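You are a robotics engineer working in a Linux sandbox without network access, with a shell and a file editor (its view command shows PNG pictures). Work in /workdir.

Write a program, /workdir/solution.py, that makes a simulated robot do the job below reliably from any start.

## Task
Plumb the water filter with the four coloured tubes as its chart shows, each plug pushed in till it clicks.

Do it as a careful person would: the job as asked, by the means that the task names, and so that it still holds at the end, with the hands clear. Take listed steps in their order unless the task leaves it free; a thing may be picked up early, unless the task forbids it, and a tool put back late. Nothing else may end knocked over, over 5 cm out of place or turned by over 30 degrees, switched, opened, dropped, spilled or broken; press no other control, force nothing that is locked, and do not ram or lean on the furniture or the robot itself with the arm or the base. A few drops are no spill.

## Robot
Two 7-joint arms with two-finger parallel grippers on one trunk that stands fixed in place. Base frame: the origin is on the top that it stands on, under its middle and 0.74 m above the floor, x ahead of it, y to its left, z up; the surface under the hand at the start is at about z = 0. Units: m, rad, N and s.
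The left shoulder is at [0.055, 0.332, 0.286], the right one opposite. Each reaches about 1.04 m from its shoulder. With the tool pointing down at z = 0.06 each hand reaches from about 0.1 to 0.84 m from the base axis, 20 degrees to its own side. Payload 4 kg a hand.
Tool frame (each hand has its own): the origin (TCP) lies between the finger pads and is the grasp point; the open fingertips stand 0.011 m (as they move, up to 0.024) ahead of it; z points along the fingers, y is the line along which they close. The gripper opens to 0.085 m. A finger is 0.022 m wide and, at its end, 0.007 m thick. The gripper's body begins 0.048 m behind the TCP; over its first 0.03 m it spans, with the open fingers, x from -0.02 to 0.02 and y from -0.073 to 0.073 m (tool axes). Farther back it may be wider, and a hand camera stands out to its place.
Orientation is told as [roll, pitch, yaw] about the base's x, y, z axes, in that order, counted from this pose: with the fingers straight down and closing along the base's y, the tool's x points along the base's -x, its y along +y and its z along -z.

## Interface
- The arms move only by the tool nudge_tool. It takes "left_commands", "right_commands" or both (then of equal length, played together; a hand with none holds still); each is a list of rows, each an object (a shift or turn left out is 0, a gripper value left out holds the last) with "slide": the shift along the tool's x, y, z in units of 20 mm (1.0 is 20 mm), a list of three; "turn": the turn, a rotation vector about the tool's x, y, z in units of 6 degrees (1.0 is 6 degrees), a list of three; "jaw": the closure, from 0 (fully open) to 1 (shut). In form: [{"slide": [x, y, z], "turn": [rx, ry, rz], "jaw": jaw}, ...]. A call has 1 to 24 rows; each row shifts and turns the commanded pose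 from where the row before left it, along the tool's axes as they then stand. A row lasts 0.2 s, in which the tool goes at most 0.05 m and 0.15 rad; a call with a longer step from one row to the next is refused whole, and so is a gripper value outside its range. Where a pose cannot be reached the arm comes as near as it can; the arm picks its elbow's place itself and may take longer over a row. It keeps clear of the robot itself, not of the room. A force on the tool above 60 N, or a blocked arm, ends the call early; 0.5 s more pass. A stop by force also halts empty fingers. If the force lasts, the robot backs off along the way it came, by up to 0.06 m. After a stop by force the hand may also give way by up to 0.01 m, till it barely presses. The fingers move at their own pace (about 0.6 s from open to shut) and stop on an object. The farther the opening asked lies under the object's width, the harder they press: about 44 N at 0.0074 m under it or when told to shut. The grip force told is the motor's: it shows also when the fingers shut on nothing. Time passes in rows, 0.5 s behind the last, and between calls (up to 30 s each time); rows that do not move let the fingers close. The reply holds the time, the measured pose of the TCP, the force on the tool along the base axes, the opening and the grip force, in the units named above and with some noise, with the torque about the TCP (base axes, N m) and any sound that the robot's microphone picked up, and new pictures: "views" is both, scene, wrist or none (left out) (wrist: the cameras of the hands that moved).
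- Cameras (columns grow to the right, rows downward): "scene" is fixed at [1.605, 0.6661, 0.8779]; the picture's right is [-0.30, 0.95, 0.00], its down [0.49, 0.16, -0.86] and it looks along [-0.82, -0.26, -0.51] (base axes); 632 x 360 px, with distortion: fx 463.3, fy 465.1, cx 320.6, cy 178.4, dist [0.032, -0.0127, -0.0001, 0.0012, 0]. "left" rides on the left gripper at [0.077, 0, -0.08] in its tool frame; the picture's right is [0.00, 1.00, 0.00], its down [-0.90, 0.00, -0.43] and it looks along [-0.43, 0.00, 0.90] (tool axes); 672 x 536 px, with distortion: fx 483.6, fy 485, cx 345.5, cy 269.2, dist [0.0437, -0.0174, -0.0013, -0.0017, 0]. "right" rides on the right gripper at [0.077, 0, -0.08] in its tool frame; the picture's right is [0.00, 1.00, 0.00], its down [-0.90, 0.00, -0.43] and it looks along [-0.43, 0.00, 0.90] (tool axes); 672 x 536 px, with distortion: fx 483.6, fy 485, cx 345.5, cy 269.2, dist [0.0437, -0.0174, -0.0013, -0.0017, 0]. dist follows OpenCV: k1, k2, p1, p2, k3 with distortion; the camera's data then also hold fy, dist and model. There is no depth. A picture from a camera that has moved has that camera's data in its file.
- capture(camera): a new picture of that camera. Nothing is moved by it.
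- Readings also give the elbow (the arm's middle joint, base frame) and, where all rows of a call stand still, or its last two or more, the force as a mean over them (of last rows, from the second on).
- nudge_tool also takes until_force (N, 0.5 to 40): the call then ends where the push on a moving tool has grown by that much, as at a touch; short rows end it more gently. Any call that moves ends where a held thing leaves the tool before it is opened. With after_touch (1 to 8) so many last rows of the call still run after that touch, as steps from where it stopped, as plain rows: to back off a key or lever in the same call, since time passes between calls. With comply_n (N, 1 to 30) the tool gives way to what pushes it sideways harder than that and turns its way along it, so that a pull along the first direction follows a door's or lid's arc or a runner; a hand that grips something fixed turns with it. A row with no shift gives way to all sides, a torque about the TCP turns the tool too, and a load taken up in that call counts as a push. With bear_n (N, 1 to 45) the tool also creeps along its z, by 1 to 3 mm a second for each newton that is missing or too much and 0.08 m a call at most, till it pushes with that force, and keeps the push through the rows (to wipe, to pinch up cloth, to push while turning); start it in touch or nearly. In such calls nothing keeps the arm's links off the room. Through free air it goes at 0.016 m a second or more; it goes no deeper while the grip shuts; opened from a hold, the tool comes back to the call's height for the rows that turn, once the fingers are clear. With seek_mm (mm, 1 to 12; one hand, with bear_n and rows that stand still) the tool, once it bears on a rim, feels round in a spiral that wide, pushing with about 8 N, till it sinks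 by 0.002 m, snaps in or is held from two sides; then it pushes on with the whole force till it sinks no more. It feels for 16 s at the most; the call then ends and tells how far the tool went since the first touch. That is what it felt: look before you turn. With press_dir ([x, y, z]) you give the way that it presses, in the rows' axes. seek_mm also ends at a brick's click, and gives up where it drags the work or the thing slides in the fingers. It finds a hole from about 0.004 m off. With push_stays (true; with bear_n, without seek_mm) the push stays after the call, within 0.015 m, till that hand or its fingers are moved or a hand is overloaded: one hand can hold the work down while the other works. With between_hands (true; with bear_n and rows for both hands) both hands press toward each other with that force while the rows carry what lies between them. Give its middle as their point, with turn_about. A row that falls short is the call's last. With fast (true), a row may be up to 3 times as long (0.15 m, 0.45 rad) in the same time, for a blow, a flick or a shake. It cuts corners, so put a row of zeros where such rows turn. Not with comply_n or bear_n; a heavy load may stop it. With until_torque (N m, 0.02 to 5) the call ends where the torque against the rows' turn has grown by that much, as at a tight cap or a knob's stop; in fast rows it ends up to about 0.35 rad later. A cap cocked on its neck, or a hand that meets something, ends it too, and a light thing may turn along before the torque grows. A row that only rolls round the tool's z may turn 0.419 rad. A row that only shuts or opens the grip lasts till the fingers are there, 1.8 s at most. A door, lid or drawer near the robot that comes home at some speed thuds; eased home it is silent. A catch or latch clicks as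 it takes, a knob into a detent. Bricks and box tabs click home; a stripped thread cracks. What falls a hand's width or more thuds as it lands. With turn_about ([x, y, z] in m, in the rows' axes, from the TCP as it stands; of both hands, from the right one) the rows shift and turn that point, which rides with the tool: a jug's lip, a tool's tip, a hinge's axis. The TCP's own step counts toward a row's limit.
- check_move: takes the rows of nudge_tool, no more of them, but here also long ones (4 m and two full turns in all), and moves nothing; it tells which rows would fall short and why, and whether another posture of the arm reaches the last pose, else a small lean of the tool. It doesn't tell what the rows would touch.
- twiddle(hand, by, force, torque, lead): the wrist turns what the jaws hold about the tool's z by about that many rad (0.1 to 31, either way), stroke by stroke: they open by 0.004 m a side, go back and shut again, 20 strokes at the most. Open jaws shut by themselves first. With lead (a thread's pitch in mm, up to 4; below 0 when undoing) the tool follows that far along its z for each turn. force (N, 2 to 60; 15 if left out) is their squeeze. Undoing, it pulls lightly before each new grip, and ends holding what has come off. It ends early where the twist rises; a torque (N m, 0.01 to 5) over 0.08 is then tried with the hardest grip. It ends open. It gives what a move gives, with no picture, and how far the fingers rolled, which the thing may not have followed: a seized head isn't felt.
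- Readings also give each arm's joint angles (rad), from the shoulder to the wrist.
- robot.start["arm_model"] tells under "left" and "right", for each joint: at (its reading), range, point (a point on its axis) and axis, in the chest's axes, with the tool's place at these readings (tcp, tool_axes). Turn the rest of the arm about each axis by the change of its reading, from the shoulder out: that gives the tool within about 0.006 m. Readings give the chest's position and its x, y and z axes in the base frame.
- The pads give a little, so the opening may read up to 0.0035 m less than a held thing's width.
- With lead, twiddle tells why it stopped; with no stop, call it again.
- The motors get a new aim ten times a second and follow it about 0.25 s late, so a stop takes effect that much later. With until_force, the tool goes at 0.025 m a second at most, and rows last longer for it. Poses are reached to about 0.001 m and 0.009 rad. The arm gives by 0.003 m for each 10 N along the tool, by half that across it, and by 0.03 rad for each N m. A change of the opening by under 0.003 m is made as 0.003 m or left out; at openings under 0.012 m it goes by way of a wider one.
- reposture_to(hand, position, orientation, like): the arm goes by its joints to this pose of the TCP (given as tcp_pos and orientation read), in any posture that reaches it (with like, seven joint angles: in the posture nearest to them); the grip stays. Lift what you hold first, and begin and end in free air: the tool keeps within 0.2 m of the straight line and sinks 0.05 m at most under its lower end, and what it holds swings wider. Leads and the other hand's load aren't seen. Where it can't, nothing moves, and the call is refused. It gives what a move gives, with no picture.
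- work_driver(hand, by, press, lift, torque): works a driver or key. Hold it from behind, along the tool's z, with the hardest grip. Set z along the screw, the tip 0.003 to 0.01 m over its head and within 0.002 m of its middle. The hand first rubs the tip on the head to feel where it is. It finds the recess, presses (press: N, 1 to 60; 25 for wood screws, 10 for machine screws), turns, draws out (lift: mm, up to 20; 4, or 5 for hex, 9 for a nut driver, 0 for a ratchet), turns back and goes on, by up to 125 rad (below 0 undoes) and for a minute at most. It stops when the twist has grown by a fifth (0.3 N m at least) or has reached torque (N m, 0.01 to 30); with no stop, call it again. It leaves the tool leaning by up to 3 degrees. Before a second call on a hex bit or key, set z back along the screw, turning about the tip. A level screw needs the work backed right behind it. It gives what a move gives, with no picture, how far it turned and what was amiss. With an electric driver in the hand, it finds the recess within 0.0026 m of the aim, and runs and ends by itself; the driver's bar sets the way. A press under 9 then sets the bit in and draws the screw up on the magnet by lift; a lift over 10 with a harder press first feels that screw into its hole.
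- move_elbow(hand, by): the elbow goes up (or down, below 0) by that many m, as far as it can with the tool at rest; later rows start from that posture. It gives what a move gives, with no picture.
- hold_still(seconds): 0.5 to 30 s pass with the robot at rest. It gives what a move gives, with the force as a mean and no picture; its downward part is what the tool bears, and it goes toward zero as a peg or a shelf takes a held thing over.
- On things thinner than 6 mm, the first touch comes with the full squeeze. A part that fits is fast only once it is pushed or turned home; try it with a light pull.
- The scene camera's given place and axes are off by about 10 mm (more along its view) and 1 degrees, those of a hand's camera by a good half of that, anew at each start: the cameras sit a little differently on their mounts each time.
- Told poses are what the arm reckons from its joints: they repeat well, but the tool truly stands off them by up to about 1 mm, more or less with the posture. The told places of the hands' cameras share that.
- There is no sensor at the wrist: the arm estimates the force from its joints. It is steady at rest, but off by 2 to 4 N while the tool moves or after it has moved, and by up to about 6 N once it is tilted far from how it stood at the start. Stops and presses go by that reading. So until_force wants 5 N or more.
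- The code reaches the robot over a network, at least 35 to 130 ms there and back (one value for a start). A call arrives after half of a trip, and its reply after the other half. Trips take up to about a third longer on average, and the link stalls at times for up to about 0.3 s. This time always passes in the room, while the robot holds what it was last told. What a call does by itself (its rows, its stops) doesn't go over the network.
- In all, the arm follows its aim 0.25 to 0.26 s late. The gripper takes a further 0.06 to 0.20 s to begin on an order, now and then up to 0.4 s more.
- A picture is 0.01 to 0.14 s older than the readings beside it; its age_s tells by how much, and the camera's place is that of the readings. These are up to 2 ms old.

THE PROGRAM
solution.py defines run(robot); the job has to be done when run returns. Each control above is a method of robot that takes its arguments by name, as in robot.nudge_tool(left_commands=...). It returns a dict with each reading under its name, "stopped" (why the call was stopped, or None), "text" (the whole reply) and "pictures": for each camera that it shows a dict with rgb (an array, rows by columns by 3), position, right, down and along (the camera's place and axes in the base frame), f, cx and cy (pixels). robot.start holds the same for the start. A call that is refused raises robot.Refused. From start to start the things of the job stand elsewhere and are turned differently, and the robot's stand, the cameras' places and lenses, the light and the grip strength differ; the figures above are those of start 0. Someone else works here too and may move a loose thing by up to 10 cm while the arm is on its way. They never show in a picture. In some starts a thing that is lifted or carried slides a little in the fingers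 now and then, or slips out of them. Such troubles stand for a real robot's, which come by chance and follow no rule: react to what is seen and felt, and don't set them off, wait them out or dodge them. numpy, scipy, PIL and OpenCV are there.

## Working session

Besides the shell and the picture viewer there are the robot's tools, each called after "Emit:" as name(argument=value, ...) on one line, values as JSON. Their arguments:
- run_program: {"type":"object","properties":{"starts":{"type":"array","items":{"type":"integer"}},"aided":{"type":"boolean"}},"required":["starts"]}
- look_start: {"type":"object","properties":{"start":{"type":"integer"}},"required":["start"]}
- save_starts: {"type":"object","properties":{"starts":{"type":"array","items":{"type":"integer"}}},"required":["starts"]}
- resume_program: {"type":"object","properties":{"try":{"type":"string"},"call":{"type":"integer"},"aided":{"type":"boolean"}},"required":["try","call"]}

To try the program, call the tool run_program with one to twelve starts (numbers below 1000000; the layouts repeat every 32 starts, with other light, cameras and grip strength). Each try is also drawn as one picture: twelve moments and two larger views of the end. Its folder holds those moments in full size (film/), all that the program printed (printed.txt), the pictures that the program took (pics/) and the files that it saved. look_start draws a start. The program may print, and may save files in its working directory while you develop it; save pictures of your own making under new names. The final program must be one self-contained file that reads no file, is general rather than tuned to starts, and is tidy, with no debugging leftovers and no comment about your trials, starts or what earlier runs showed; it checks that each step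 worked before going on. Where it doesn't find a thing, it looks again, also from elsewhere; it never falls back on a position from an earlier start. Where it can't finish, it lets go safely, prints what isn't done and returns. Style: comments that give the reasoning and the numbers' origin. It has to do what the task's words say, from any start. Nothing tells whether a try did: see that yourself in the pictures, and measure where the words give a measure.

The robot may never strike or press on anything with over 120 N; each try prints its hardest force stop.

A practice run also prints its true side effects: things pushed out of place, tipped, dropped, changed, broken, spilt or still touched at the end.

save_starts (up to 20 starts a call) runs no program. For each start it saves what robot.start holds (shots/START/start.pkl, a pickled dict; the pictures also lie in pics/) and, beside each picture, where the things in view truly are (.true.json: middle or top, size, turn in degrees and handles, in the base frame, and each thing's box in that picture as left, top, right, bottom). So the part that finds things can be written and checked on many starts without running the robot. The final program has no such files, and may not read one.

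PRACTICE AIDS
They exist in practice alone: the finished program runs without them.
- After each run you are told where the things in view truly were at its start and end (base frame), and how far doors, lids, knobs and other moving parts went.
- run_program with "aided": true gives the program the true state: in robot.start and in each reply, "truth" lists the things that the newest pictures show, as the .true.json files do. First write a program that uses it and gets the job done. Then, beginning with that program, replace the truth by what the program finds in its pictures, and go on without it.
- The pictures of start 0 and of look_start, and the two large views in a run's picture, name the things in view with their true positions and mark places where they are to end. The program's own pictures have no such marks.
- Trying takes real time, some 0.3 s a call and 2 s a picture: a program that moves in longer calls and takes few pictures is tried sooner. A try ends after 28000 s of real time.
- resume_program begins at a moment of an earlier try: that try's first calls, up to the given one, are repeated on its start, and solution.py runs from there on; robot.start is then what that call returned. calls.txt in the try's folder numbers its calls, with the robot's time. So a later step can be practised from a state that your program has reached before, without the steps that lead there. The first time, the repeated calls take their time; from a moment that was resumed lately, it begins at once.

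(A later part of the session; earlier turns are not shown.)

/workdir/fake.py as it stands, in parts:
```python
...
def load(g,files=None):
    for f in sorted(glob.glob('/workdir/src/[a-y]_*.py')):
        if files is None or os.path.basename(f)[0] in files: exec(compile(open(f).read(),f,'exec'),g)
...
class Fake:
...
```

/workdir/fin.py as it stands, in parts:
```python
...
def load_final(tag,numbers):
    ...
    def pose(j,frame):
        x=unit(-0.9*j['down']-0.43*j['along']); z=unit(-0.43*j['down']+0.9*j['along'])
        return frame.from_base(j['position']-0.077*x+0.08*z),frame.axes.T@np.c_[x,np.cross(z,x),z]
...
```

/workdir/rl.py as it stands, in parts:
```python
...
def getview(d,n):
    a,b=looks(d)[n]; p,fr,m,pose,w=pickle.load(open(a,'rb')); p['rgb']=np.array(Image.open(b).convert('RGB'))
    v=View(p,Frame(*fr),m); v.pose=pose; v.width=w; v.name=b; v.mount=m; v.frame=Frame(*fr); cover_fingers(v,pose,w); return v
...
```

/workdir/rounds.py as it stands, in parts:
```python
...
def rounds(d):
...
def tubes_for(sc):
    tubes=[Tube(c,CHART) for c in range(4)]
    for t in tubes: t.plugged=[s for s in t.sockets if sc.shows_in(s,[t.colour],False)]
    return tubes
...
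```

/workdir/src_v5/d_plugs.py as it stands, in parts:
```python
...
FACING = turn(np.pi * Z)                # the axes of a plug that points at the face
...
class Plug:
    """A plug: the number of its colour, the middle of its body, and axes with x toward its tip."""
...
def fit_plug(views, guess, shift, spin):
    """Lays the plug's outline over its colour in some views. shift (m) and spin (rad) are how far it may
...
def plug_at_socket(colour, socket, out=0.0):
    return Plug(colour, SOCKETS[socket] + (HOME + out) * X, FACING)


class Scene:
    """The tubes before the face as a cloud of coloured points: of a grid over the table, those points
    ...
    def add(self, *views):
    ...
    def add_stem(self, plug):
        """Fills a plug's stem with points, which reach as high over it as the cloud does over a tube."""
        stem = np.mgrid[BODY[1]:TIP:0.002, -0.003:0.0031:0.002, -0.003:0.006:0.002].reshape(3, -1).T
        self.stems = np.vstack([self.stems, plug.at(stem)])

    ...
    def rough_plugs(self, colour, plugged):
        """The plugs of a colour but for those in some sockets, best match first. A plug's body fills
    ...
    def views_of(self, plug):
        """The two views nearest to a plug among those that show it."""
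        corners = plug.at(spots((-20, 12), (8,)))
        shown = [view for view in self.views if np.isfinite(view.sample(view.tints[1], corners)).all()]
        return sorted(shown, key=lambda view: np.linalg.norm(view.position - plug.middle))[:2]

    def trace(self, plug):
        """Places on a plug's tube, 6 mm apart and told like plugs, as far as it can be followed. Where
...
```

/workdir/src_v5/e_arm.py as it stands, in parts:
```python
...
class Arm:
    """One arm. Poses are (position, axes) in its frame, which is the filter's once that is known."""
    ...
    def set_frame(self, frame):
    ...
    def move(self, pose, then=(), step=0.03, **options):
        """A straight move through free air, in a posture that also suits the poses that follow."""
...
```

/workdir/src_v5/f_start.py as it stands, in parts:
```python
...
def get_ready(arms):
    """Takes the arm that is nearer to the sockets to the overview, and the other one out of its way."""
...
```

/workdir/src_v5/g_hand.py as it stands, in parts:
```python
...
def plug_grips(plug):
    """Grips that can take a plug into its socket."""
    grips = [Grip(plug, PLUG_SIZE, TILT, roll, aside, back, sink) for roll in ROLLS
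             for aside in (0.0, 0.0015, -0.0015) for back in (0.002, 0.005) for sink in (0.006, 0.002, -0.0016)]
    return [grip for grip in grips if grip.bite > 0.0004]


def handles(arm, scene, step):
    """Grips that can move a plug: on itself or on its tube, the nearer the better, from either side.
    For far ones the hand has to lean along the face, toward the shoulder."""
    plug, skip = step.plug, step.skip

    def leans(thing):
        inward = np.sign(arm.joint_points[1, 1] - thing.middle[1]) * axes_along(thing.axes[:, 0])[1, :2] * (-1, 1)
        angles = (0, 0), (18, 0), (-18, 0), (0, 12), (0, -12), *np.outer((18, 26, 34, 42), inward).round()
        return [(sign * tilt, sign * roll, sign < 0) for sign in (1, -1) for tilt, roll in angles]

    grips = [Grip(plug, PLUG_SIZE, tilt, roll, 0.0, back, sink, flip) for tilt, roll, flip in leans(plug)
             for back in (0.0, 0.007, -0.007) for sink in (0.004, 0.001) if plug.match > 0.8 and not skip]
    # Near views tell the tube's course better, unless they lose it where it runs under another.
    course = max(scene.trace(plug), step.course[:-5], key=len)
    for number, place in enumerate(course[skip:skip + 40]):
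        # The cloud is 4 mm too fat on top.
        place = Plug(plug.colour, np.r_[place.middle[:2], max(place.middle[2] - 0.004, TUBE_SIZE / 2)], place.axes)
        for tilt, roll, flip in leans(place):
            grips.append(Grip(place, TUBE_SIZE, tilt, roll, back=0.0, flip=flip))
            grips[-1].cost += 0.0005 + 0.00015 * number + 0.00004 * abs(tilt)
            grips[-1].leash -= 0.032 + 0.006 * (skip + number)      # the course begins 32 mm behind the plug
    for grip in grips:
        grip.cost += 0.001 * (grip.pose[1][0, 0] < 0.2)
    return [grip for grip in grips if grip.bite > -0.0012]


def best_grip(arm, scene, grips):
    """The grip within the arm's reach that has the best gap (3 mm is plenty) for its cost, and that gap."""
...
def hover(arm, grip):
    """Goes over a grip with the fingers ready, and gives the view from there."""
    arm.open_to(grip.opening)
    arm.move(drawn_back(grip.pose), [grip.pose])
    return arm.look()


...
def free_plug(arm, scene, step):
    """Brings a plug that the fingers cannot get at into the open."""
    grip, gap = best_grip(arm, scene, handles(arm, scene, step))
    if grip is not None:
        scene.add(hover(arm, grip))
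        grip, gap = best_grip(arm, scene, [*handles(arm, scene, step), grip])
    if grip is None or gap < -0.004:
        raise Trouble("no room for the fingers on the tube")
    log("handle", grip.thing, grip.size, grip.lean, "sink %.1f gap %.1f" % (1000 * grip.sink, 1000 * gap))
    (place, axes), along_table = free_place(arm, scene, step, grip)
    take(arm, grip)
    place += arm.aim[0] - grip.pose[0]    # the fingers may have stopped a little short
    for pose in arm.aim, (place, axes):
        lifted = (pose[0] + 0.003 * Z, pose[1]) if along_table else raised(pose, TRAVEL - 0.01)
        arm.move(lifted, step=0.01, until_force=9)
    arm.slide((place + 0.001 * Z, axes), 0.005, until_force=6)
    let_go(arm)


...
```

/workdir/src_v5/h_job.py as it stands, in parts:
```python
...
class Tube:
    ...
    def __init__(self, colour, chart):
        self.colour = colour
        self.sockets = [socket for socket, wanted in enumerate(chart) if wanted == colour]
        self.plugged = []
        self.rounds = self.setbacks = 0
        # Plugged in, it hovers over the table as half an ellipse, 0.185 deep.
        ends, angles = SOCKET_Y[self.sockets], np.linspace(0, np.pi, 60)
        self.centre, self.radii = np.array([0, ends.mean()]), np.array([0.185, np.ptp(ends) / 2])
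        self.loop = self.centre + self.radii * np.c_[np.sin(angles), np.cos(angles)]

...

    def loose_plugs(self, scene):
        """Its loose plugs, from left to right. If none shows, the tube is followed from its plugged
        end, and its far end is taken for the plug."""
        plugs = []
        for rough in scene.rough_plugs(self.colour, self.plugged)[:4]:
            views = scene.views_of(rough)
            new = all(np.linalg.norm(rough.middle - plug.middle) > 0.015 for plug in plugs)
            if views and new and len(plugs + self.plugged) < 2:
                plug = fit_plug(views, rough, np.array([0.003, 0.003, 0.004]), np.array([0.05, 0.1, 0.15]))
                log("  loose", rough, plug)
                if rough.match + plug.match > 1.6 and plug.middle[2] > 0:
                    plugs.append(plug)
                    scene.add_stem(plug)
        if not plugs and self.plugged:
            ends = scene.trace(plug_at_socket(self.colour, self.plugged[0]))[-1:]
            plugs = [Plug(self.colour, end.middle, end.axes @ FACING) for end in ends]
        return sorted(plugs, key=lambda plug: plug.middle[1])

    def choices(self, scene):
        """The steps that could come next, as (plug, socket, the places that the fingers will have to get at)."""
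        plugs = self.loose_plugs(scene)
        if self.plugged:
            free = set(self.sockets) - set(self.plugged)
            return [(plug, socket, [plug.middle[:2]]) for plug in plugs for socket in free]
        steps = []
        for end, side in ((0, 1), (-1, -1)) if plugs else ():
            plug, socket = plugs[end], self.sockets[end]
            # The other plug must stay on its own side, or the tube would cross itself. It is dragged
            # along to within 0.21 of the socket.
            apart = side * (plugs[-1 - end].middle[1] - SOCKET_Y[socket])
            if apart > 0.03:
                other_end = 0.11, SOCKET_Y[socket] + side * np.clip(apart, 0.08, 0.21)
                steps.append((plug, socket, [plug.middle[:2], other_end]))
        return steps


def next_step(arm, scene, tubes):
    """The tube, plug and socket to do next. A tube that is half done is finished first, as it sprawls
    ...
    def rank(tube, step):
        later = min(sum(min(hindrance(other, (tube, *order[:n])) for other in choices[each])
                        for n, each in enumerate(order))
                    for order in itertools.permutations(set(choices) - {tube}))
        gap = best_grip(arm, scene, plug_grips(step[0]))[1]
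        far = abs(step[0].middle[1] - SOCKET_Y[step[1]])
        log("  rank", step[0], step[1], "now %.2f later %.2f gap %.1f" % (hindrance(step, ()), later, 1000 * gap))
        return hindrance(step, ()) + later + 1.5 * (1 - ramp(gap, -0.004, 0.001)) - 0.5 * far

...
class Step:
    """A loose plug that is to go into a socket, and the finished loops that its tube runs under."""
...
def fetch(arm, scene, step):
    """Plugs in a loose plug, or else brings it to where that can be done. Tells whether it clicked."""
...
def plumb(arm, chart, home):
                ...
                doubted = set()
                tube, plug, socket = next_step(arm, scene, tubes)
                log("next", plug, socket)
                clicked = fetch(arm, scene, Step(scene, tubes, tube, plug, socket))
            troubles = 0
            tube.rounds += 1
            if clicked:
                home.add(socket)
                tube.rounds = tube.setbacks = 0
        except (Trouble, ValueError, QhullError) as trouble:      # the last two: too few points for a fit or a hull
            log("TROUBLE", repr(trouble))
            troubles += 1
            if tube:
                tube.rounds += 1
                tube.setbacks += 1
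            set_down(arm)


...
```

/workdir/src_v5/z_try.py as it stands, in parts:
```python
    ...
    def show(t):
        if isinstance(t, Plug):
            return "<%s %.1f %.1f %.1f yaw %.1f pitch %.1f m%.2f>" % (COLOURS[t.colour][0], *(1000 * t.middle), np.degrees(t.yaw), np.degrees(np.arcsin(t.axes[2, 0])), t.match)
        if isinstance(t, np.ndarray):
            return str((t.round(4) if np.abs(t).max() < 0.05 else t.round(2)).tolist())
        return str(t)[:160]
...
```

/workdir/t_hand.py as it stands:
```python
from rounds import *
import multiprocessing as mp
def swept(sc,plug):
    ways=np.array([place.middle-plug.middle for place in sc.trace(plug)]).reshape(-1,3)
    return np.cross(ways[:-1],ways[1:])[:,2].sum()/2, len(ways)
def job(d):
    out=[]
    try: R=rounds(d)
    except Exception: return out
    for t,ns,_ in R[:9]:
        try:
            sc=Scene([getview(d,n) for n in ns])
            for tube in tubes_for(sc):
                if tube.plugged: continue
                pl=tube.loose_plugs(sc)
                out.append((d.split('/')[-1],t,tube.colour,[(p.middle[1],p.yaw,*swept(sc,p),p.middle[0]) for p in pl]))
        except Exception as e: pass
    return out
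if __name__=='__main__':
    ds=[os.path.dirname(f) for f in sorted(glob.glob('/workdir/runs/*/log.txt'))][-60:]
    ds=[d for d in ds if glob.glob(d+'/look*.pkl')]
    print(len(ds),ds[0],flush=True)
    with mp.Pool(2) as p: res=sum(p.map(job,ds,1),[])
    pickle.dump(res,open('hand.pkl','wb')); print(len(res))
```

```bash
cd /workdir && sed -i 's/for t,ns,_ in R\[:9\]:/for t,ns,_ in R[:8:2]:/; s/    with mp.Pool(2) as p: res=sum(p.map(job,ds,1),\[\])/    res=[]\n    for d in ds[::-1]:\n        res+=job(d); pickle.dump(res,open("hand.pkl","wb")); print(d,len(res),flush=True)/' t_hand.py && (OMP_NUM_THREADS=1 timeout 560 python3 t_hand.py | tail -2)
```

```text
/workdir/runs/037_start184 240
/workdir/runs/037_start179 250
```

```bash
cd /workdir && python3 - <<'E'
import pickle,numpy as np
res=pickle.load(open('hand.pkl','rb'))
import collections
print(collections.Counter(len(r[3]) for r in res))
L=np.array([r[3][0] for r in res if len(r[3])==2]); Rr=np.array([r[3][1] for r in res if len(r[3])==2])
for nm,A in(('left',L),('right',-Rr)):
    print(nm,'area*1000 pct',np.percentile(A[:,2]*1000,[0,1,2,5,10,25,50,100]).round(1),'len',np.percentile(abs(A[:,3]),[0,5,25,50,100]))
for r in res:
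    p=r[3]
    if len(p)==1 or (len(p)==2 and (p[0][2]<0.0005 or p[1][2]>-0.0005)):
        print(r[0][4:],r[1],r[2],[(round(a[0]*1000),round(np.degrees(a[1])),round(a[2]*1000,1),a[3]) for a in p].__repr__().replace('np.float64',''))
E
```

```text
Counter({2: 245, 1: 5})
left area*1000 pct [-6.8 -5.5 -4.7  0.6  3.  13.2 14.3 24. ] len [21.  27.2 64.  65.  66. ]
right area*1000 pct [-14.5 -14.3  -6.3   0.1   1.1  12.8  14.3  23.4] len [ 5. 26. 64. 64. 66.]
start158 324.1 1 [(-242, -24, (0.5), 21), (-170, -25, (-3.6), 30)]
start126 352.2 0 [(98, 19, (-13.1), 64)]
start126 446.8 0 [(63, 12, (11.8), 64), (101, 27, (-0.0), 9)]
start217 48.4 0 [(30, 16, (-4.7), 64), (71, -31, (4.7), 64)]
start217 177.3 0 [(30, 17, (-4.7), 64), (70, -30, (4.7), 64)]
start217 316.5 0 [(30, 16, (-4.6), 64), (71, -30, (0.0), 5)]
start217 409.0 0 [(30, 16, (-4.8), 64), (69, -28, (4.8), 64)]
start216 173.4 0 [(163, -35, (7.1), 64)]
start216 283.5 0 [(163, -38, (7.0), 64)]
start216 334.3 0 [(162, -33, (7.1), 64)]
start211 180.8 2 [(71, -9, (14.6), 65), (72, -9, (14.5), 65)]
start211 279.9 2 [(71, -9, (14.3), 64), (72, -9, (14.5), 65)]
start211 372.6 0 [(-1, -8, (1.2), 23), (71, -7, (0.0), 24)]
start211 372.6 2 [(70, -15, (14.2), 64), (72, -15, (14.2), 64)]
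start209 60.1 1 [(-212, -5, (0.6), 22), (-133, -5, (-0.3), 20)]
start209 178.7 0 [(127, 7, (-6.8), 35), (144, -42, (6.4), 64)]
start209 178.7 1 [(-212, -5, (0.6), 22), (-133, -5, (-0.3), 21)]
start209 254.5 0 [(61, 48, (-6.1), 64), (84, -5, (6.3), 64)]
start209 254.5 1 [(-211, -5, (0.6), 22), (-132, -5, (-0.3), 20)]
start209 371.5 0 [(61, 48, (-6.1), 64), (84, -5, (6.3), 64)]
start179 183.7 2 [(71, -8, (14.3), 64), (72, -8, (14.3), 64)]
start179 291.4 2 [(72, -8, (14.3), 64)]
```

```bash
cd /workdir && python3 - <<'E'
import re
p='src/h_job.py'; s=open(p).read()
old=s[s.index('    def loose_plugs(self, scene):'):s.index('    def choices(self, scene):')]
new='''    def loose_plugs(self, scene):
        """Its loose plugs, from left to right. If just one end of the tube shows, the tube is followed
        from there, and its far end is taken for the other plug."""
        plugs = []
        for rough in scene.rough_plugs(self.colour, self.plugged)[:4]:
            views = scene.views_of(rough)
            if views and len(plugs + self.plugged) < 2:
                plug = fit_plug(views, rough, np.array([0.003, 0.003, 0.004]), np.array([0.05, 0.1, 0.15]))
                log("  loose", rough, plug)
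                new = all(np.linalg.norm(plug.middle - other.middle) > 0.013 for other in plugs)
                if new and rough.match + plug.match > 1.6 and plug.middle[2] > 0:
                    plugs.append(plug)
                    scene.add_stem(plug)
        ends = plugs + [plug_at_socket(self.colour, socket) for socket in self.plugged]
        if len(ends) == 1:
            plugs += [Plug(self.colour, end.middle, end.axes @ FACING) for end in scene.trace(ends[0])[-1:]]
        return sorted(plugs, key=lambda plug: plug.middle[1])

'''
s=s.replace(old,new); open(p,'w').write(s)
E
cat > t_one.py <<'E'
from fin import *
d,frame,R,view=load_final('start90517',(0.50613,-0.48562,3.93095))
cases=[('90517 %d'%t,[view(p) for p in min(R,key=lambda r:abs(r[0]-t))[1]],0) for t in (578,638,685)]
for tag,t,c in (('start126',352,0),('start126',446,0),('start216',173,0),('start211',180,2),('start211',372,2),('start179',291,2)):
    dd=[os.path.dirname(f) for f in sorted(glob.glob('runs/*%s/log.txt'%tag))][-1]
    cases.append(('%s %d'%(tag,t),[getview(dd,n) for n in min(rounds(dd),key=lambda r:abs(r[0]-t))[1]],c))
ims=[]
for name,vs,c in cases:
    sc=Scene(vs); tube=tubes_for(sc)[c]; pl=tube.loose_plugs(sc)
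    print(name,[P(p) for p in pl],[(round(s[0].match,2),s[1]) for s in tube.choices(sc)])
    ims.append(show(sc,pl,[sc.trace(p) for p in pl if p.match>0][:1],1150)[:350,330:880])
Image.fromarray(np.vstack([np.hstack(ims[i:i+3]) for i in range(0,9,3)])).save('v/a.png')
E
python3 t_one.py | grep -v -E "^overview"
```

```text
90517 578 ['<r 91.7 84.2 9.0 yaw -18.0 pitch 4.0 m0.87>', '<r 90.9 102.1 9.1 yaw 13.2 pitch 4.4 m0.87>'] [(np.float64(0.87), 0)]
90517 638 ['<r 81.3 100.0 7.7 yaw -44.8 pitch -4.9 m0.00>', '<r 90.0 101.6 7.3 yaw 13.5 pitch 3.0 m0.89>'] [(0.0, 0)]
90517 685 ['<r 96.9 86.1 6.1 yaw -21.3 pitch -3.4 m0.00>', '<r 112.4 141.9 5.5 yaw -3.1 pitch -0.2 m0.99>'] [(0.0, 0)]
start126 352 ['<r 53.6 41.3 9.3 yaw 5.8 pitch -3.4 m0.00>', '<r 37.4 98.3 7.8 yaw 19.4 pitch -0.7 m1.00>'] [(0.0, 0)]
start126 446 ['<r 93.9 63.4 6.7 yaw 12.2 pitch -2.7 m0.99>', '<r 64.1 101.5 6.5 yaw 26.7 pitch -2.8 m0.99>'] [(np.float64(0.99), 0)]
start216 173 ['<r 120.5 156.7 15.4 yaw -6.2 pitch -0.9 m0.00>', '<r 141.4 162.6 11.5 yaw -35.4 pitch 5.6 m0.79>'] [(0.0, 0)]
start211 180 ['<g 86.7 72.1 4.6 yaw -8.6 pitch -2.7 m1.00>', '<g 100.8 155.8 10.4 yaw -15.5 pitch -12.5 m0.00>'] [(np.float64(1.0), 2)]
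start211 372 ['<g 90.2 71.9 8.3 yaw -14.6 pitch -2.7 m1.00>', '<g 106.4 155.3 11.0 yaw -15.4 pitch -1.4 m0.00>'] [(np.float64(1.0), 2)]
start179 291 ['<g 85.6 72.1 3.7 yaw -8.3 pitch -1.2 m1.00>', '<g 107.9 156.0 7.8 yaw -17.1 pitch -0.5 m0.00>'] [(np.float64(1.0), 2)]
```

View /workdir/v/a.png

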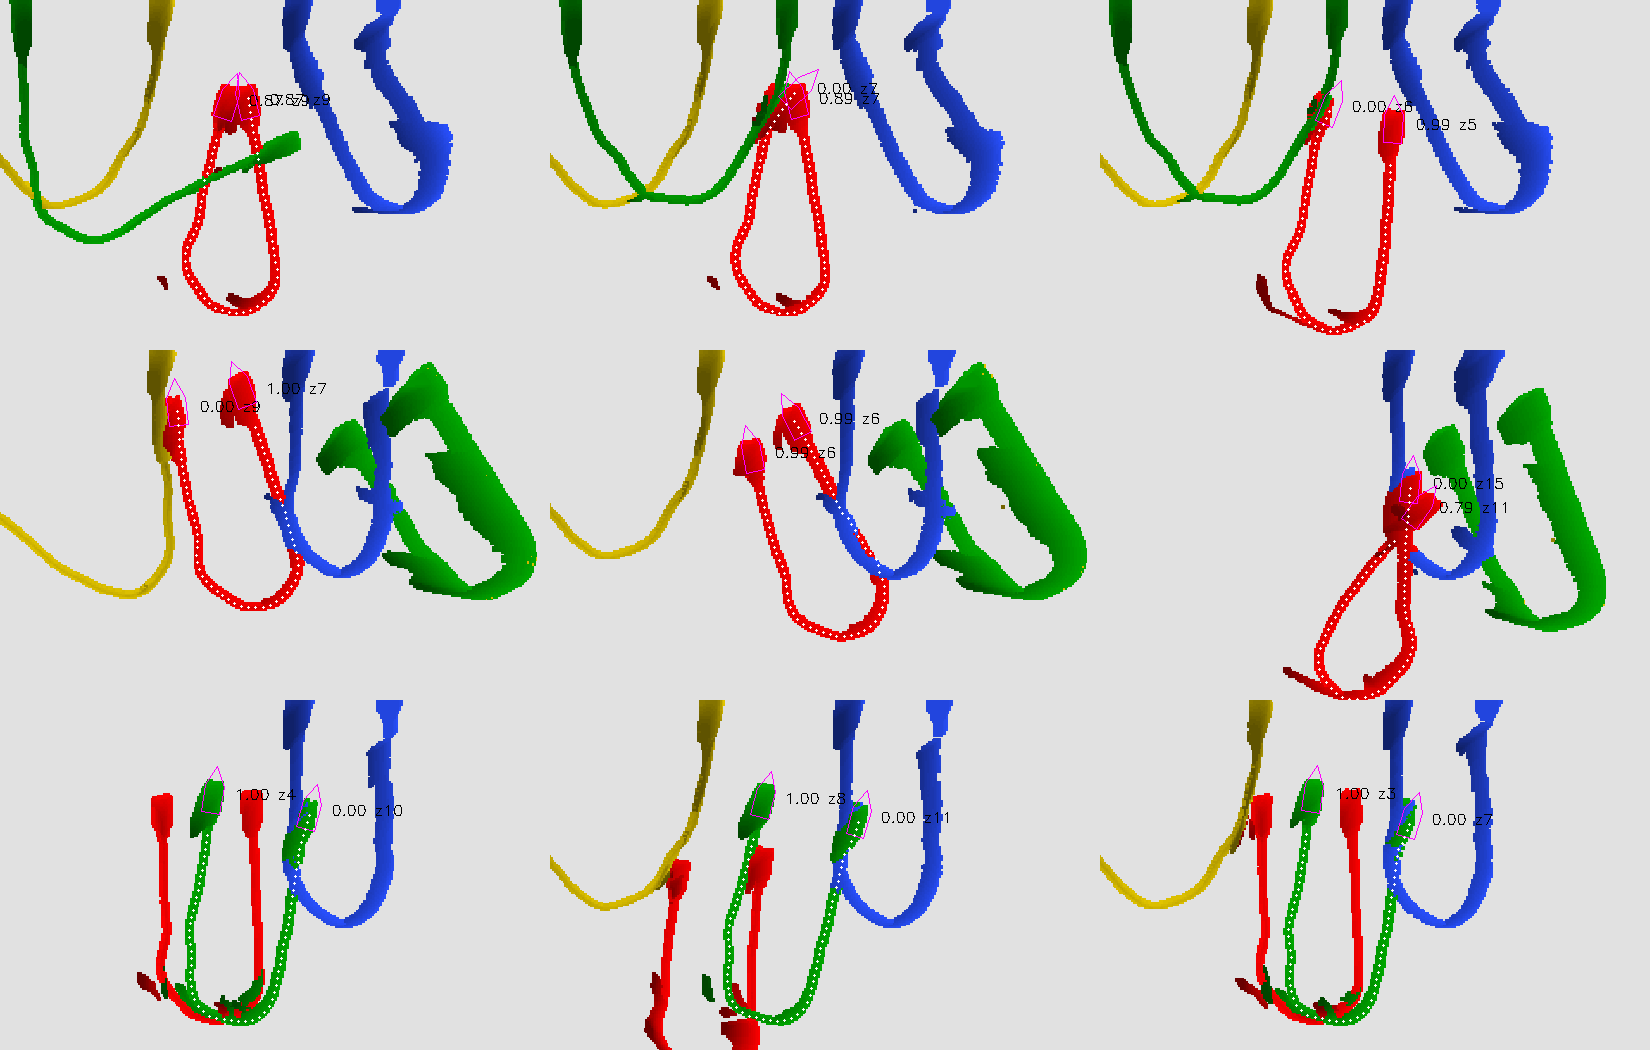

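```bash
cd /workdir && python3 - <<'E'
def sub(p,a,b):
    s=open(p).read(); assert s.count(a)==1,(p,a,s.count(a)); open(p,'w').write(s.replace(a,b))
sub('src/h_job.py','''        gap = best_grip(arm, scene, plug_grips(step[0]))[1]
''','''        gap = best_grip(arm, scene, plug_grips(step[0]))[1] if step[0].match > 0 else -1.0
''')
sub('src/h_job.py','''        self.rounds = self.setbacks = 0
        # Plugged in''','''        self.rounds = self.setbacks = 0
        self.awkward = []                 # leans of the hand at which the arm found no way to it
        # Plugged in''')
sub('src/h_job.py','''                tube.rounds = tube.setbacks = 0
''','''                tube.rounds, tube.setbacks, tube.awkward = 0, 0, []
''')
sub('src/g_hand.py','''        grip.cost += 0.001 * (grip.pose[1][0, 0] < 0.2)
''','''        grip.cost += 0.001 * (grip.pose[1][0, 0] < 0.2) + 0.002 * step.tube.awkward.count(grip.lean)
''')
sub('src/g_hand.py','''        scene.add(hover(arm, grip))
        grip, gap = best_grip(arm, scene, [*handles(arm, scene, step), grip])
''','''        try:
            scene.add(hover(arm, grip))
        except Trouble:
            step.tube.awkward.append(grip.lean)
            raise
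        grip, gap = best_grip(arm, scene, [*handles(arm, scene, step), grip])
''')
E
cat > t_stuck.py <<'E'
from fin import *
import fake
from t_dec import stop,Done
d,frame,R,view=load_final('start90517',(0.50613,-0.48562,3.93095))
awk=[]
for k,t in enumerate((1302,1334,1354,1375,1394,1413)):
    r=min(R,key=lambda r:abs(r[0]-t)); vs=[view(p) for p in r[1]]
    sc=Scene(vs); tubes=tubes_for(sc); tubes[0].rounds=9+k; tubes[0].awkward=awk
    rb=Fake(90517%32); rb.st['text']=''; rb.st['stopped']=None; rb.frame=frame
    arms=[Arm(rb,x) for x in('left','right')]; [a.set_frame(frame) for a in arms]; arm=get_ready(arms); arm.doubt=0
    arm.move(vs[-1].pose); arm.look=lambda:vs[0]; fake.take=stop; fake.plug_in=stop
    try:
        tube,plug,socket=next_step(arm,sc,tubes)
        fetch(arm,sc,Step(sc,tubes,tube,plug,socket))
    except Done: print(t,'would take')
    except Trouble as e: print(t,'TROUBLE',e,awk)
E
python3 t_stuck.py | grep -v -E "^overview|rank|FREE" | cut -c1-200; ./build.sh z_try.py
```

```text
1302 TROUBLE no clear way for the arm [(18, 0, True)]
1334 TROUBLE no clear way for the arm [(18, 0, True), (18, 0, True)]
handle <r 50.4 -339.8 7.9 yaw 21.4 pitch -0.4 m1.00> 0.016 (-18, 0, False) sink 3.6 gap 3.6
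free place [89.63, 103.31, 0.0] [0.0, 0.0, -30.0] cost 0.199 True
1354 would take
handle <r 49.8 -340.9 6.3 yaw 20.6 pitch 0.0 m1.00> 0.016 (-18, 0, False) sink 2.0 gap 2.5
free place [69.6, 111.73, 0.0] [-0.0, 0.0, -15.0] cost 0.200 False
1375 would take
1394 TROUBLE no clear way for the arm [(18, 0, True), (18, 0, True), (18, 0, True)]
handle <r 50.0 -340.2 6.9 yaw 20.8 pitch -0.6 m1.00> 0.016 (-18, 0, False) sink 2.5 gap 3.9
free place [79.64, 103.55, 0.0] [0.0, 0.0, -30.0] cost 0.197 True
1413 would take
```

Emit:
run_program(starts=[90517,216,211,126,341,344,337,345])

```text
start 90517: the program ran to its end; ended at 1128 s after 680 calls; force stops 0; side effects: none; picture: runs/056_start90517/film.png
truly, at the start (base frame, m): red tube middle [0.418, -0.683, 0.004]; red tube plug middle [0.456, -0.57, 0.008], turned -38.0 degrees; red tube plug middle [0.519, -0.62, 0.008], turned -38.0 degrees; yellow tube middle [0.24, -0.578, 0.006]; yellow tube plug middle [0.3, -0.477, 0.008], turned -50.0 degrees; yellow tube plug middle [0.345, -0.526, 0.008], turned -43.0 degrees; green tube middle [0.524, -0.813, 0.004]; green tube plug middle [0.517, -0.693, 0.008], turned -16.0 degrees; green tube plug middle [0.594, -0.716, 0.008], turned -16.0 degrees; blue tube middle [0.322, -0.56, 0.006]; blue tube plug middle [0.361, -0.438, 0.008], turned -50.0 degrees; blue tube plug middle [0.41, -0.501, 0.008], turned -51.0 degrees
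truly, at the end (base frame, m): red tube middle [0.342, -0.48, 0.029]; red tube plug middle [0.349, -0.339, 0.04], turned -45.0 degrees; red tube plug middle [0.483, -0.473, 0.04], turned -45.0 degrees; yellow tube middle [0.385, -0.524, 0.022]; yellow tube plug middle [0.399, -0.388, 0.04], turned -44.0 degrees; yellow tube plug middle [0.52, -0.509, 0.04], turned -46.0 degrees; green tube middle [0.427, -0.565, 0.025]; green tube plug middle [0.435, -0.425, 0.04], turned -44.0 degrees; green tube plug middle [0.568, -0.557, 0.04], turned -46.0 degrees; blue tube middle [0.576, -0.715, 0.028]; blue tube plug middle [0.605, -0.594, 0.04], turned -46.0 degrees; blue tube plug middle [0.654, -0.643, 0.04], turned -45.0 degrees
All eight plugs are home.

start 216: the program ran to its end; ended at 724 s after 423 calls; force stops 0; side effects: none; picture: runs/056_start216/film.png
truly, at the start (base frame, m): red tube middle [0.669, 0.272, 0.006]; red tube plug middle [0.581, 0.347, 0.008], turned 30.0 degrees; red tube plug middle [0.631, 0.384, 0.008], turned 37.0 degrees; yellow tube middle [0.461, 0.154, 0.004]; yellow tube plug middle [0.384, 0.246, 0.008], turned 20.0 degrees; yellow tube plug middle [0.459, 0.274, 0.008], turned 20.0 degrees; green tube middle [0.829, 0.543, 0.004]; green tube plug middle [0.709, 0.548, 0.008], turned 68.0 degrees; green tube plug middle [0.739, 0.622, 0.008], turned 68.0 degrees; blue tube middle [0.601, 0.323, 0.004]; blue tube plug middle [0.484, 0.335, 0.008], turned 62.0 degrees; blue tube plug middle [0.517, 0.409, 0.008], turned 64.0 degrees
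truly, at the end (base frame, m): red tube middle [0.504, 0.313, 0.032]; red tube plug middle [0.508, 0.448, 0.04], turned 44.0 degrees; red tube plug middle [0.375, 0.314, 0.04], turned 46.0 degrees; yellow tube middle [0.559, 0.349, 0.024]; yellow tube plug middle [0.423, 0.363, 0.04], turned 45.0 degrees; yellow tube plug middle [0.545, 0.485, 0.04], turned 45.0 degrees; green tube middle [0.598, 0.389, 0.036]; green tube plug middle [0.46, 0.4, 0.04], turned 45.0 degrees; green tube plug middle [0.593, 0.533, 0.04], turned 44.0 degrees; blue tube middle [0.733, 0.516, 0.023]; blue tube plug middle [0.63, 0.569, 0.04], turned 45.0 degrees; blue tube plug middle [0.678, 0.618, 0.04], turned 44.0 degrees
All eight plugs are home.

start 211: the program ran to its end; ended at 830 s after 495 calls; force stops 0; side effects: none; picture: runs/056_start211/film.png
truly, at the start (base frame, m): red tube middle [0.716, 0.377, 0.004]; red tube plug middle [0.606, 0.423, 0.008], turned 47.0 degrees; red tube plug middle [0.66, 0.483, 0.008], turned 48.0 degrees; yellow tube middle [0.498, 0.183, 0.004]; yellow tube plug middle [0.387, 0.228, 0.008], turned 48.0 degrees; yellow tube plug middle [0.44, 0.288, 0.008], turned 48.0 degrees; green tube middle [0.732, 0.396, 0.006]; green tube plug middle [0.63, 0.464, 0.008], turned 37.0 degrees; green tube plug middle [0.698, 0.508, 0.008], turned 38.0 degrees; blue tube middle [0.628, 0.299, 0.004]; blue tube plug middle [0.515, 0.339, 0.008], turned 51.0 degrees; blue tube plug middle [0.566, 0.401, 0.008], turned 51.0 degrees
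truly, at the end (base frame, m): red tube middle [0.514, 0.306, 0.025]; red tube plug middle [0.374, 0.314, 0.04], turned 45.0 degrees; red tube plug middle [0.508, 0.448, 0.04], turned 44.0 degrees; yellow tube middle [0.559, 0.348, 0.027]; yellow tube plug middle [0.423, 0.363, 0.04], turned 46.0 degrees; yellow tube plug middle [0.545, 0.484, 0.04], turned 44.0 degrees; green tube middle [0.598, 0.391, 0.022]; green tube plug middle [0.46, 0.4, 0.04], turned 45.0 degrees; green tube plug middle [0.593, 0.533, 0.04], turned 44.0 degrees; blue tube middle [0.733, 0.516, 0.023]; blue tube plug middle [0.63, 0.57, 0.04], turned 45.0 degrees; blue tube plug middle [0.678, 0.618, 0.04], turned 45.0 degrees
All eight plugs are home.

start 126: the program ran to its end; ended at 1125 s after 648 calls; force stops 0; side effects: none; picture: runs/056_start126/film.png
truly, at the start (base frame, m): red tube middle [0.724, 0.439, 0.004]; red tube plug middle [0.606, 0.423, 0.008], turned 78.0 degrees; red tube plug middle [0.623, 0.502, 0.008], turned 78.0 degrees; yellow tube middle [0.505, 0.133, 0.004]; yellow tube plug middle [0.428, 0.225, 0.008], turned 20.0 degrees; yellow tube plug middle [0.503, 0.252, 0.008], turned 20.0 degrees; green tube middle [0.825, 0.572, 0.004]; green tube plug middle [0.707, 0.554, 0.008], turned 80.0 degrees; green tube plug middle [0.721, 0.632, 0.008], turned 80.0 degrees; blue tube middle [0.588, 0.331, 0.004]; blue tube plug middle [0.469, 0.346, 0.008], turned 63.0 degrees; blue tube plug middle [0.505, 0.417, 0.008], turned 63.0 degrees
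truly, at the end (base frame, m): red tube middle [0.514, 0.308, 0.022]; red tube plug middle [0.374, 0.314, 0.04], turned 45.0 degrees; red tube plug middle [0.508, 0.448, 0.04], turned 45.0 degrees; yellow tube middle [0.559, 0.349, 0.024]; yellow tube plug middle [0.423, 0.363, 0.04], turned 46.0 degrees; yellow tube plug middle [0.545, 0.485, 0.04], turned 45.0 degrees; green tube middle [0.602, 0.394, 0.026]; green tube plug middle [0.46, 0.4, 0.04], turned 45.0 degrees; green tube plug middle [0.593, 0.533, 0.04], turned 45.0 degrees; blue tube middle [0.732, 0.515, 0.022]; blue tube plug middle [0.63, 0.569, 0.04], turned 44.0 degrees; blue tube plug middle [0.678, 0.618, 0.04], turned 44.0 degrees
All eight plugs are home.

start 341: the program ran to its end; ended at 647 s after 393 calls; force stops 0; side effects: none; picture: runs/056_start341/film.png
truly, at the start (base frame, m): red tube middle [0.418, -0.683, 0.004]; red tube plug middle [0.456, -0.57, 0.008], turned -38.0 degrees; red tube plug middle [0.519, -0.62, 0.008], turned -38.0 degrees; yellow tube middle [0.24, -0.578, 0.006]; yellow tube plug middle [0.3, -0.477, 0.008], turned -50.0 degrees; yellow tube plug middle [0.345, -0.526, 0.008], turned -43.0 degrees; green tube middle [0.524, -0.813, 0.004]; green tube plug middle [0.517, -0.693, 0.008], turned -16.0 degrees; green tube plug middle [0.594, -0.716, 0.008], turned -16.0 degrees; blue tube middle [0.322, -0.56, 0.006]; blue tube plug middle [0.361, -0.438, 0.008], turned -50.0 degrees; blue tube plug middle [0.41, -0.501, 0.008], turned -51.0 degrees
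truly, at the end (base frame, m): red tube middle [0.342, -0.48, 0.026]; red tube plug middle [0.35, -0.339, 0.04], turned -44.0 degrees; red tube plug middle [0.483, -0.473, 0.04], turned -45.0 degrees; yellow tube middle [0.384, -0.523, 0.022]; yellow tube plug middle [0.399, -0.388, 0.04], turned -45.0 degrees; yellow tube plug middle [0.52, -0.509, 0.04], turned -45.0 degrees; green tube middle [0.427, -0.566, 0.028]; green tube plug middle [0.435, -0.425, 0.04], turned -45.0 degrees; green tube plug middle [0.568, -0.558, 0.04], turned -45.0 degrees; blue tube middle [0.576, -0.715, 0.028]; blue tube plug middle [0.605, -0.594, 0.04], turned -46.0 degrees; blue tube plug middle [0.654, -0.643, 0.04], turned -45.0 degrees
All eight plugs are home.

start 344: the program ran to its end; ended at 643 s after 381 calls; force stops 0; side effects: none; picture: runs/056_start344/film.png
truly, at the start (base frame, m): red tube middle [0.669, 0.272, 0.006]; red tube plug middle [0.581, 0.347, 0.008], turned 30.0 degrees; red tube plug middle [0.631, 0.384, 0.008], turned 37.0 degrees; yellow tube middle [0.461, 0.155, 0.004]; yellow tube plug middle [0.384, 0.246, 0.008], turned 20.0 degrees; yellow tube plug middle [0.459, 0.274, 0.008], turned 20.0 degrees; green tube middle [0.828, 0.543, 0.004]; green tube plug middle [0.709, 0.548, 0.008], turned 68.0 degrees; green tube plug middle [0.739, 0.622, 0.008], turned 68.0 degrees; blue tube middle [0.601, 0.323, 0.004]; blue tube plug middle [0.483, 0.336, 0.008], turned 62.0 degrees; blue tube plug middle [0.516, 0.409, 0.008], turned 64.0 degrees
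truly, at the end (base frame, m): red tube middle [0.515, 0.309, 0.025]; red tube plug middle [0.508, 0.448, 0.04], turned -135.0 degrees; red tube plug middle [0.375, 0.314, 0.04], turned -134.0 degrees; yellow tube middle [0.56, 0.348, 0.028]; yellow tube plug middle [0.423, 0.363, 0.04], turned 45.0 degrees; yellow tube plug middle [0.545, 0.485, 0.04], turned 44.0 degrees; green tube middle [0.599, 0.391, 0.026]; green tube plug middle [0.46, 0.4, 0.04], turned 45.0 degrees; green tube plug middle [0.593, 0.533, 0.04], turned 45.0 degrees; blue tube middle [0.733, 0.516, 0.023]; blue tube plug middle [0.63, 0.57, 0.04], turned 45.0 degrees; blue tube plug middle [0.678, 0.618, 0.04], turned 45.0 degrees
All eight plugs are home.

start 337: the program ran to its end; ended at 927 s after 522 calls; force stops 0; side effects: none; picture: runs/056_start337/film.png
truly, at the start (base frame, m): red tube middle [0.705, 0.375, 0.007]; red tube plug middle [0.704, 0.492, 0.008], turned -16.0 degrees; red tube plug middle [0.726, 0.477, 0.008], turned 11.0 degrees; yellow tube middle [0.58, 0.154, 0.004]; yellow tube plug middle [0.478, 0.215, 0.008], turned 40.0 degrees; yellow tube plug middle [0.539, 0.266, 0.008], turned 40.0 degrees; green tube middle [0.782, 0.452, 0.004]; green tube plug middle [0.715, 0.552, 0.008], turned 17.0 degrees; green tube plug middle [0.792, 0.57, 0.008], turned 13.0 degrees; blue tube middle [0.665, 0.378, 0.004]; blue tube plug middle [0.552, 0.413, 0.008], turned 52.0 degrees; blue tube plug middle [0.598, 0.48, 0.008], turned 52.0 degrees
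truly, at the end (base frame, m): red tube middle [0.498, 0.32, 0.041]; red tube plug middle [0.375, 0.314, 0.04], turned -134.0 degrees; red tube plug middle [0.508, 0.448, 0.04], turned -136.0 degrees; yellow tube middle [0.56, 0.349, 0.025]; yellow tube plug middle [0.423, 0.363, 0.04], turned 46.0 degrees; yellow tube plug middle [0.545, 0.485, 0.04], turned 44.0 degrees; green tube middle [0.6, 0.393, 0.022]; green tube plug middle [0.46, 0.4, 0.04], turned 45.0 degrees; green tube plug middle [0.593, 0.533, 0.04], turned 45.0 degrees; blue tube middle [0.733, 0.516, 0.023]; blue tube plug middle [0.63, 0.57, 0.04], turned 45.0 degrees; blue tube plug middle [0.678, 0.618, 0.04], turned 44.0 degrees; chrome dome cover middle [0.86, 0.705, 0.016], turned 45.0 degrees; new cartridge middle [0.939, 0.655, 0.039], turned 45.0 degrees; worn cartridge middle [0.826, 0.782, 0.039], turned 45.0 degrees; brass ring nut middle [1.037, 0.663, 0.008], turned 45.0 degrees
All eight plugs are home.

start 345: the program ran to its end; ended at 889 s after 518 calls; force stops 0; side effects: none; picture: runs/056_start345/film.png
truly, at the start (base frame, m): red tube middle [0.436, -0.609, 0.006]; red tube plug middle [0.503, -0.529, 0.01], turned 153.0 degrees; red tube plug middle [0.535, -0.561, 0.008], turned 104.0 degrees; yellow tube middle [0.272, -0.442, 0.004]; yellow tube plug middle [0.318, -0.333, 0.008], turned -42.0 degrees; yellow tube plug middle [0.377, -0.385, 0.008], turned -43.0 degrees; green tube middle [0.544, -0.689, 0.004]; green tube plug middle [0.641, -0.618, 0.008], turned -73.0 degrees; green tube plug middle [0.664, -0.695, 0.008], turned -73.0 degrees; blue tube middle [0.366, -0.497, 0.004]; blue tube plug middle [0.446, -0.404,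 0.008], turned -58.0 degrees; blue tube plug middle [0.48, -0.476, 0.008], turned -59.0 degrees
truly, at the end (base frame, m): red tube middle [0.377, -0.446, 0.032]; red tube plug middle [0.518, -0.437, 0.04], turned 134.0 degrees; red tube plug middle [0.384, -0.305, 0.04], turned 135.0 degrees; yellow tube middle [0.42, -0.488, 0.022]; yellow tube plug middle [0.434, -0.353, 0.04], turned -45.0 degrees; yellow tube plug middle [0.555, -0.474, 0.04], turned -46.0 degrees; green tube middle [0.463, -0.53, 0.025]; green tube plug middle [0.603, -0.522, 0.04], turned -45.0 degrees; blue tube middle [0.587, -0.663, 0.023]; blue tube plug middle [0.639, -0.56, 0.04], turned -45.0 degrees; blue tube plug middle [0.689, -0.608, 0.04], turned -45.0 degrees; chrome dome cover middle [0.776, -0.79, 0.016], turned -45.0 degrees; new cartridge middle [0.725, -0.868, 0.039], turned -45.0 degrees; worn cartridge middle [0.853, -0.755, 0.039], turned -45.0 degrees; brass ring nut middle [0.733, -0.967, 0.008], turned -45.0 degrees
All eight plugs are home.
```

```bash
cd /workdir && for s in 90517 216 211 126 341 344 337 345; do echo "== $s snaps $(grep -c snap runs/056_start$s/log.txt) thuds $(grep -c thud runs/056_start$s/log.txt) pseudo $(grep -c '^next.*m0.00' runs/056_start$s/log.txt)"; grep -h TROUBLE runs/056_start$s/log.txt | cut -c1-70 | sort | uniq -c; done; for s in 90517 211; do echo; grep -hE "^(next|FREE|free place|TROUBLE)" runs/056_start$s/log.txt | cut -c1-75 | tr '\n' '|' | sed 's/|next/\nnext/g' | cut -c1-190 | tail -11; done
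```

```text
== 90517 snaps 16 thuds 0 pseudo 1
      2 TROUBLE Trouble('the fingers missed')
      3 TROUBLE Trouble('the plug has moved')
== 216 snaps 16 thuds 0 pseudo 0
== 211 snaps 16 thuds 0 pseudo 1
== 126 snaps 16 thuds 0 pseudo 0
      1 TROUBLE Trouble("stopped in row 6 (left hand): the force on the tool c
      1 TROUBLE Trouble('no clear way for the arm')
      1 TROUBLE Trouble('no room for the fingers on the tube')
      1 TROUBLE Trouble('the fingers landed on something')
      4 TROUBLE Trouble('the fingers missed')
== 341 snaps 16 thuds 0 pseudo 1
== 344 snaps 16 thuds 0 pseudo 0
== 337 snaps 16 thuds 0 pseudo 1
      1 TROUBLE Trouble('no clear way for the arm')
      1 TROUBLE Trouble('the fingers landed on something')
      1 TROUBLE Trouble('the plug has moved')
== 345 snaps 14 thuds 0 pseudo 0

next <y 136.2 174.0 25.6 yaw -87.5 pitch 0.2 m0.98> 4|free place [-86.47, -148.89, 0.0] [-0.0, 0.0, 30.0] cost 0.255 False
next <y 26.3 -22.6 4.2 yaw -17.2 pitch -1.4 m0.99> 4
next <g 146.7 150.6 5.8 yaw 29.8 pitch -3.5 m1.00> 2
next <g 131.2 135.8 3.4 yaw -66.7 pitch -1.4 m0.98> 5
next <r 81.4 100.7 6.7 yaw -49.6 pitch -6.9 m0.00> 0|free place [-0.02, 0.1, 0.0] [0.0, -0.0, 45.0] cost 0.142 False
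next <r 93.4 24.4 7.6 yaw 20.3 pitch -1.0 m0.97> 0|FREE gap -4.0|free place [69.89, 20.61, 0.0] [0.0, -0.0, -45.0] cost 0.144 False
next <r 161.2 100.9 5.8 yaw -24.2 pitch 3.0 m0.87> 0|TROUBLE Trouble('the plug has moved')
next <r 160.4 102.7 3.0 yaw -24.3 pitch 4.0 m0.84> 0|FREE gap -1000.0|free place [60.0, -60.0, 0.0] [0.0, 0.0, 0.0] cost 0.127 True
next <r 217.4 34.7 9.2 yaw -16.5 pitch 0.5 m0.99> 0
next <r 188.4 6.8 5.6 yaw -76.1 pitch 1.5 m1.00> 3|FREE gap -1.4|free place [40.22, -49.93, 0.0] [0.0, 0.0, 15.0] cost 0.164 True
next <r 230.7 -45.4 4.6 yaw -94.5 pitch 0.7 m0.99> 3|

next <y 108.8 -157.0 11.9 yaw 52.8 pitch 1.0 m0.99> 1
next <r 98.4 29.7 5.1 yaw 1.1 pitch -2.3 m0.98> 0|FREE gap -4.5|free place [-20.0, -70.0, 0.0] [0.0, 0.0, 0.0] cost 0.113 False
next <r 78.7 -41.1 10.1 yaw 1.4 pitch -3.3 m0.99> 0
next <r 111.9 35.7 4.7 yaw -59.9 pitch 0.7 m1.00> 3|FREE gap -4.2|free place [-19.94, -19.93, 0.0] [0.0, -0.0, 45.0] cost 0.106 False
next <r 79.6 -18.6 6.5 yaw -38.0 pitch -3.0 m0.00> 3|free place [-10.0, -50.0, 0.0] [0.0, 0.0, 0.0] cost 0.051 True
next <r 49.2 -73.2 6.5 yaw -29.5 pitch 0.1 m1.00> 3
next <g 35.3 -18.5 9.0 yaw -8.2 pitch -3.0 m0.94> 2|FREE gap -8.5|free place [10.03, -10.14, 0.0] [-0.0, -0.0, 45.0] cost 0.094 False
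next <g 44.3 -22.9 6.2 yaw -12.2 pitch -3.9 m0.90> 2|FREE gap -10.7|free place [9.92, -9.84, 0.0] [-0.0, -0.0, 45.0] cost 0.069 True
next <g 52.6 -61.2 4.9 yaw 5.2 pitch -1.0 m1.00> 2
next <g 48.9 76.7 2.3 yaw -34.8 pitch -0.5 m1.00> 5|FREE gap -1000.0|free place [40.0, -10.0, 0.0] [0.0, -0.0, 15.0] cost 0.052 True
next <g 89.4 77.9 5.9 yaw -46.3 pitch -1.4 m1.00> 5|
```

```bash
cd /workdir && grep -nE "^(===|next|TROUBLE|seated|out|push|stands)|snap" runs/056_start345/log.txt | sed -E 's/ off .* heard/ heard/' | cut -c1-150 | tail -32
```

```text
363:next <g 52.7 183.3 7.1 yaw -29.8 pitch -0.1 m1.00> 2
395:=== t 462.3 filled {1, 4, 6, 7} home 
403:next <r 84.9 28.4 7.9 yaw 16.3 pitch 3.5 m0.91> 0
447:=== t 521.5 filled {1, 4, 6, 7} home 
454:next <r 84.8 104.4 9.4 yaw 22.8 pitch -7.1 m0.89> 0
493:=== t 574.5 filled {1, 4, 6, 7} home 
500:next <r 42.3 60.8 8.8 yaw 2.5 pitch 2.8 m0.88> 0
534:=== t 625.0 filled {1, 4, 6, 7} home 
542:next <g 107.6 121.4 7.8 yaw -9.1 pitch -0.8 m1.00> 2
571:   . 383 t669 rows1 p [22.4, -90.2, 64.1] heard: snap 
572:push ['heard: snap'] ahead 15.5 [17.68, -0.73, 2.5]
590:=== t 692.6 filled {1, 2, 4, 6, 7} home 
595:next <g 110.7 92.0 8.8 yaw -53.6 pitch -0.1 m1.00> 5
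622:   . 418 t730 rows2 p [22.7, 96.5, 59.0] heard: snap 
623:push ['heard: snap'] ahead 16.0 [16.89, -3.77, 5.1]
646:=== t 757.9 filled {1, 2, 4, 5, 6, 7} home 
651:next <r 26.5 -29.0 11.9 yaw 34.8 pitch -5.7 m0.98> 3
677:   . 458 t789 rows2 p [20.8, -23.7, 61.7] heard: snap 
678:push ['heard: snap'] ahead 20.0 [18.17, -2.64, 3.6]
697:=== t 815.3 filled {1, 2, 3, 4, 5, 6, 7} home 
700:next <r 35.4 -51.9 9.6 yaw -9.5 pitch -7.0 m1.00> 0
731:push [] ahead 15.3 [21.3, 9.09, -11.6]
738:seated <r 11.7 -214.7 40.3 yaw 0.4 pitch 0.5 m0.96> [-0.12, 0.13, 0.24]
753:seated <r 12.2 -214.9 39.9 yaw 0.4 pitch 0.0 m1.00> [-0.31, -0.33, -0.15]
754:seated <y 11.5 -145.8 39.9 yaw 0.5 pitch -0.1 m1.00> [-0.31, -0.33, -0.15]
755:seated <g 10.9 -93.9 39.9 yaw 0.6 pitch -0.1 m0.97> [-0.31, -0.33, -0.15]
756:seated <r 11.3 -26.2 39.7 yaw 0.2 pitch 0.1 m0.99> [-0.23, -0.17, -0.33]
757:seated <y 11.6 25.4 39.5 yaw -0.2 pitch -0.0 m1.00> [-0.09, -0.55, -0.5]
758:seated <g 11.0 93.4 39.5 yaw 0.1 pitch 0.0 m1.00> [-0.09, -0.55, -0.5]
759:seated <b 12.2 145.6 39.7 yaw 0.0 pitch 0.1 m1.00> [0.4, -0.42, -0.35]
760:seated <b 11.3 214.6 39.7 yaw 0.2 pitch 0.0 m1.00> [0.4, -0.42, -0.35]
761:=== t 888.7 filled {0, 1, 2, 3, 4, 5, 6, 7} home 
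```

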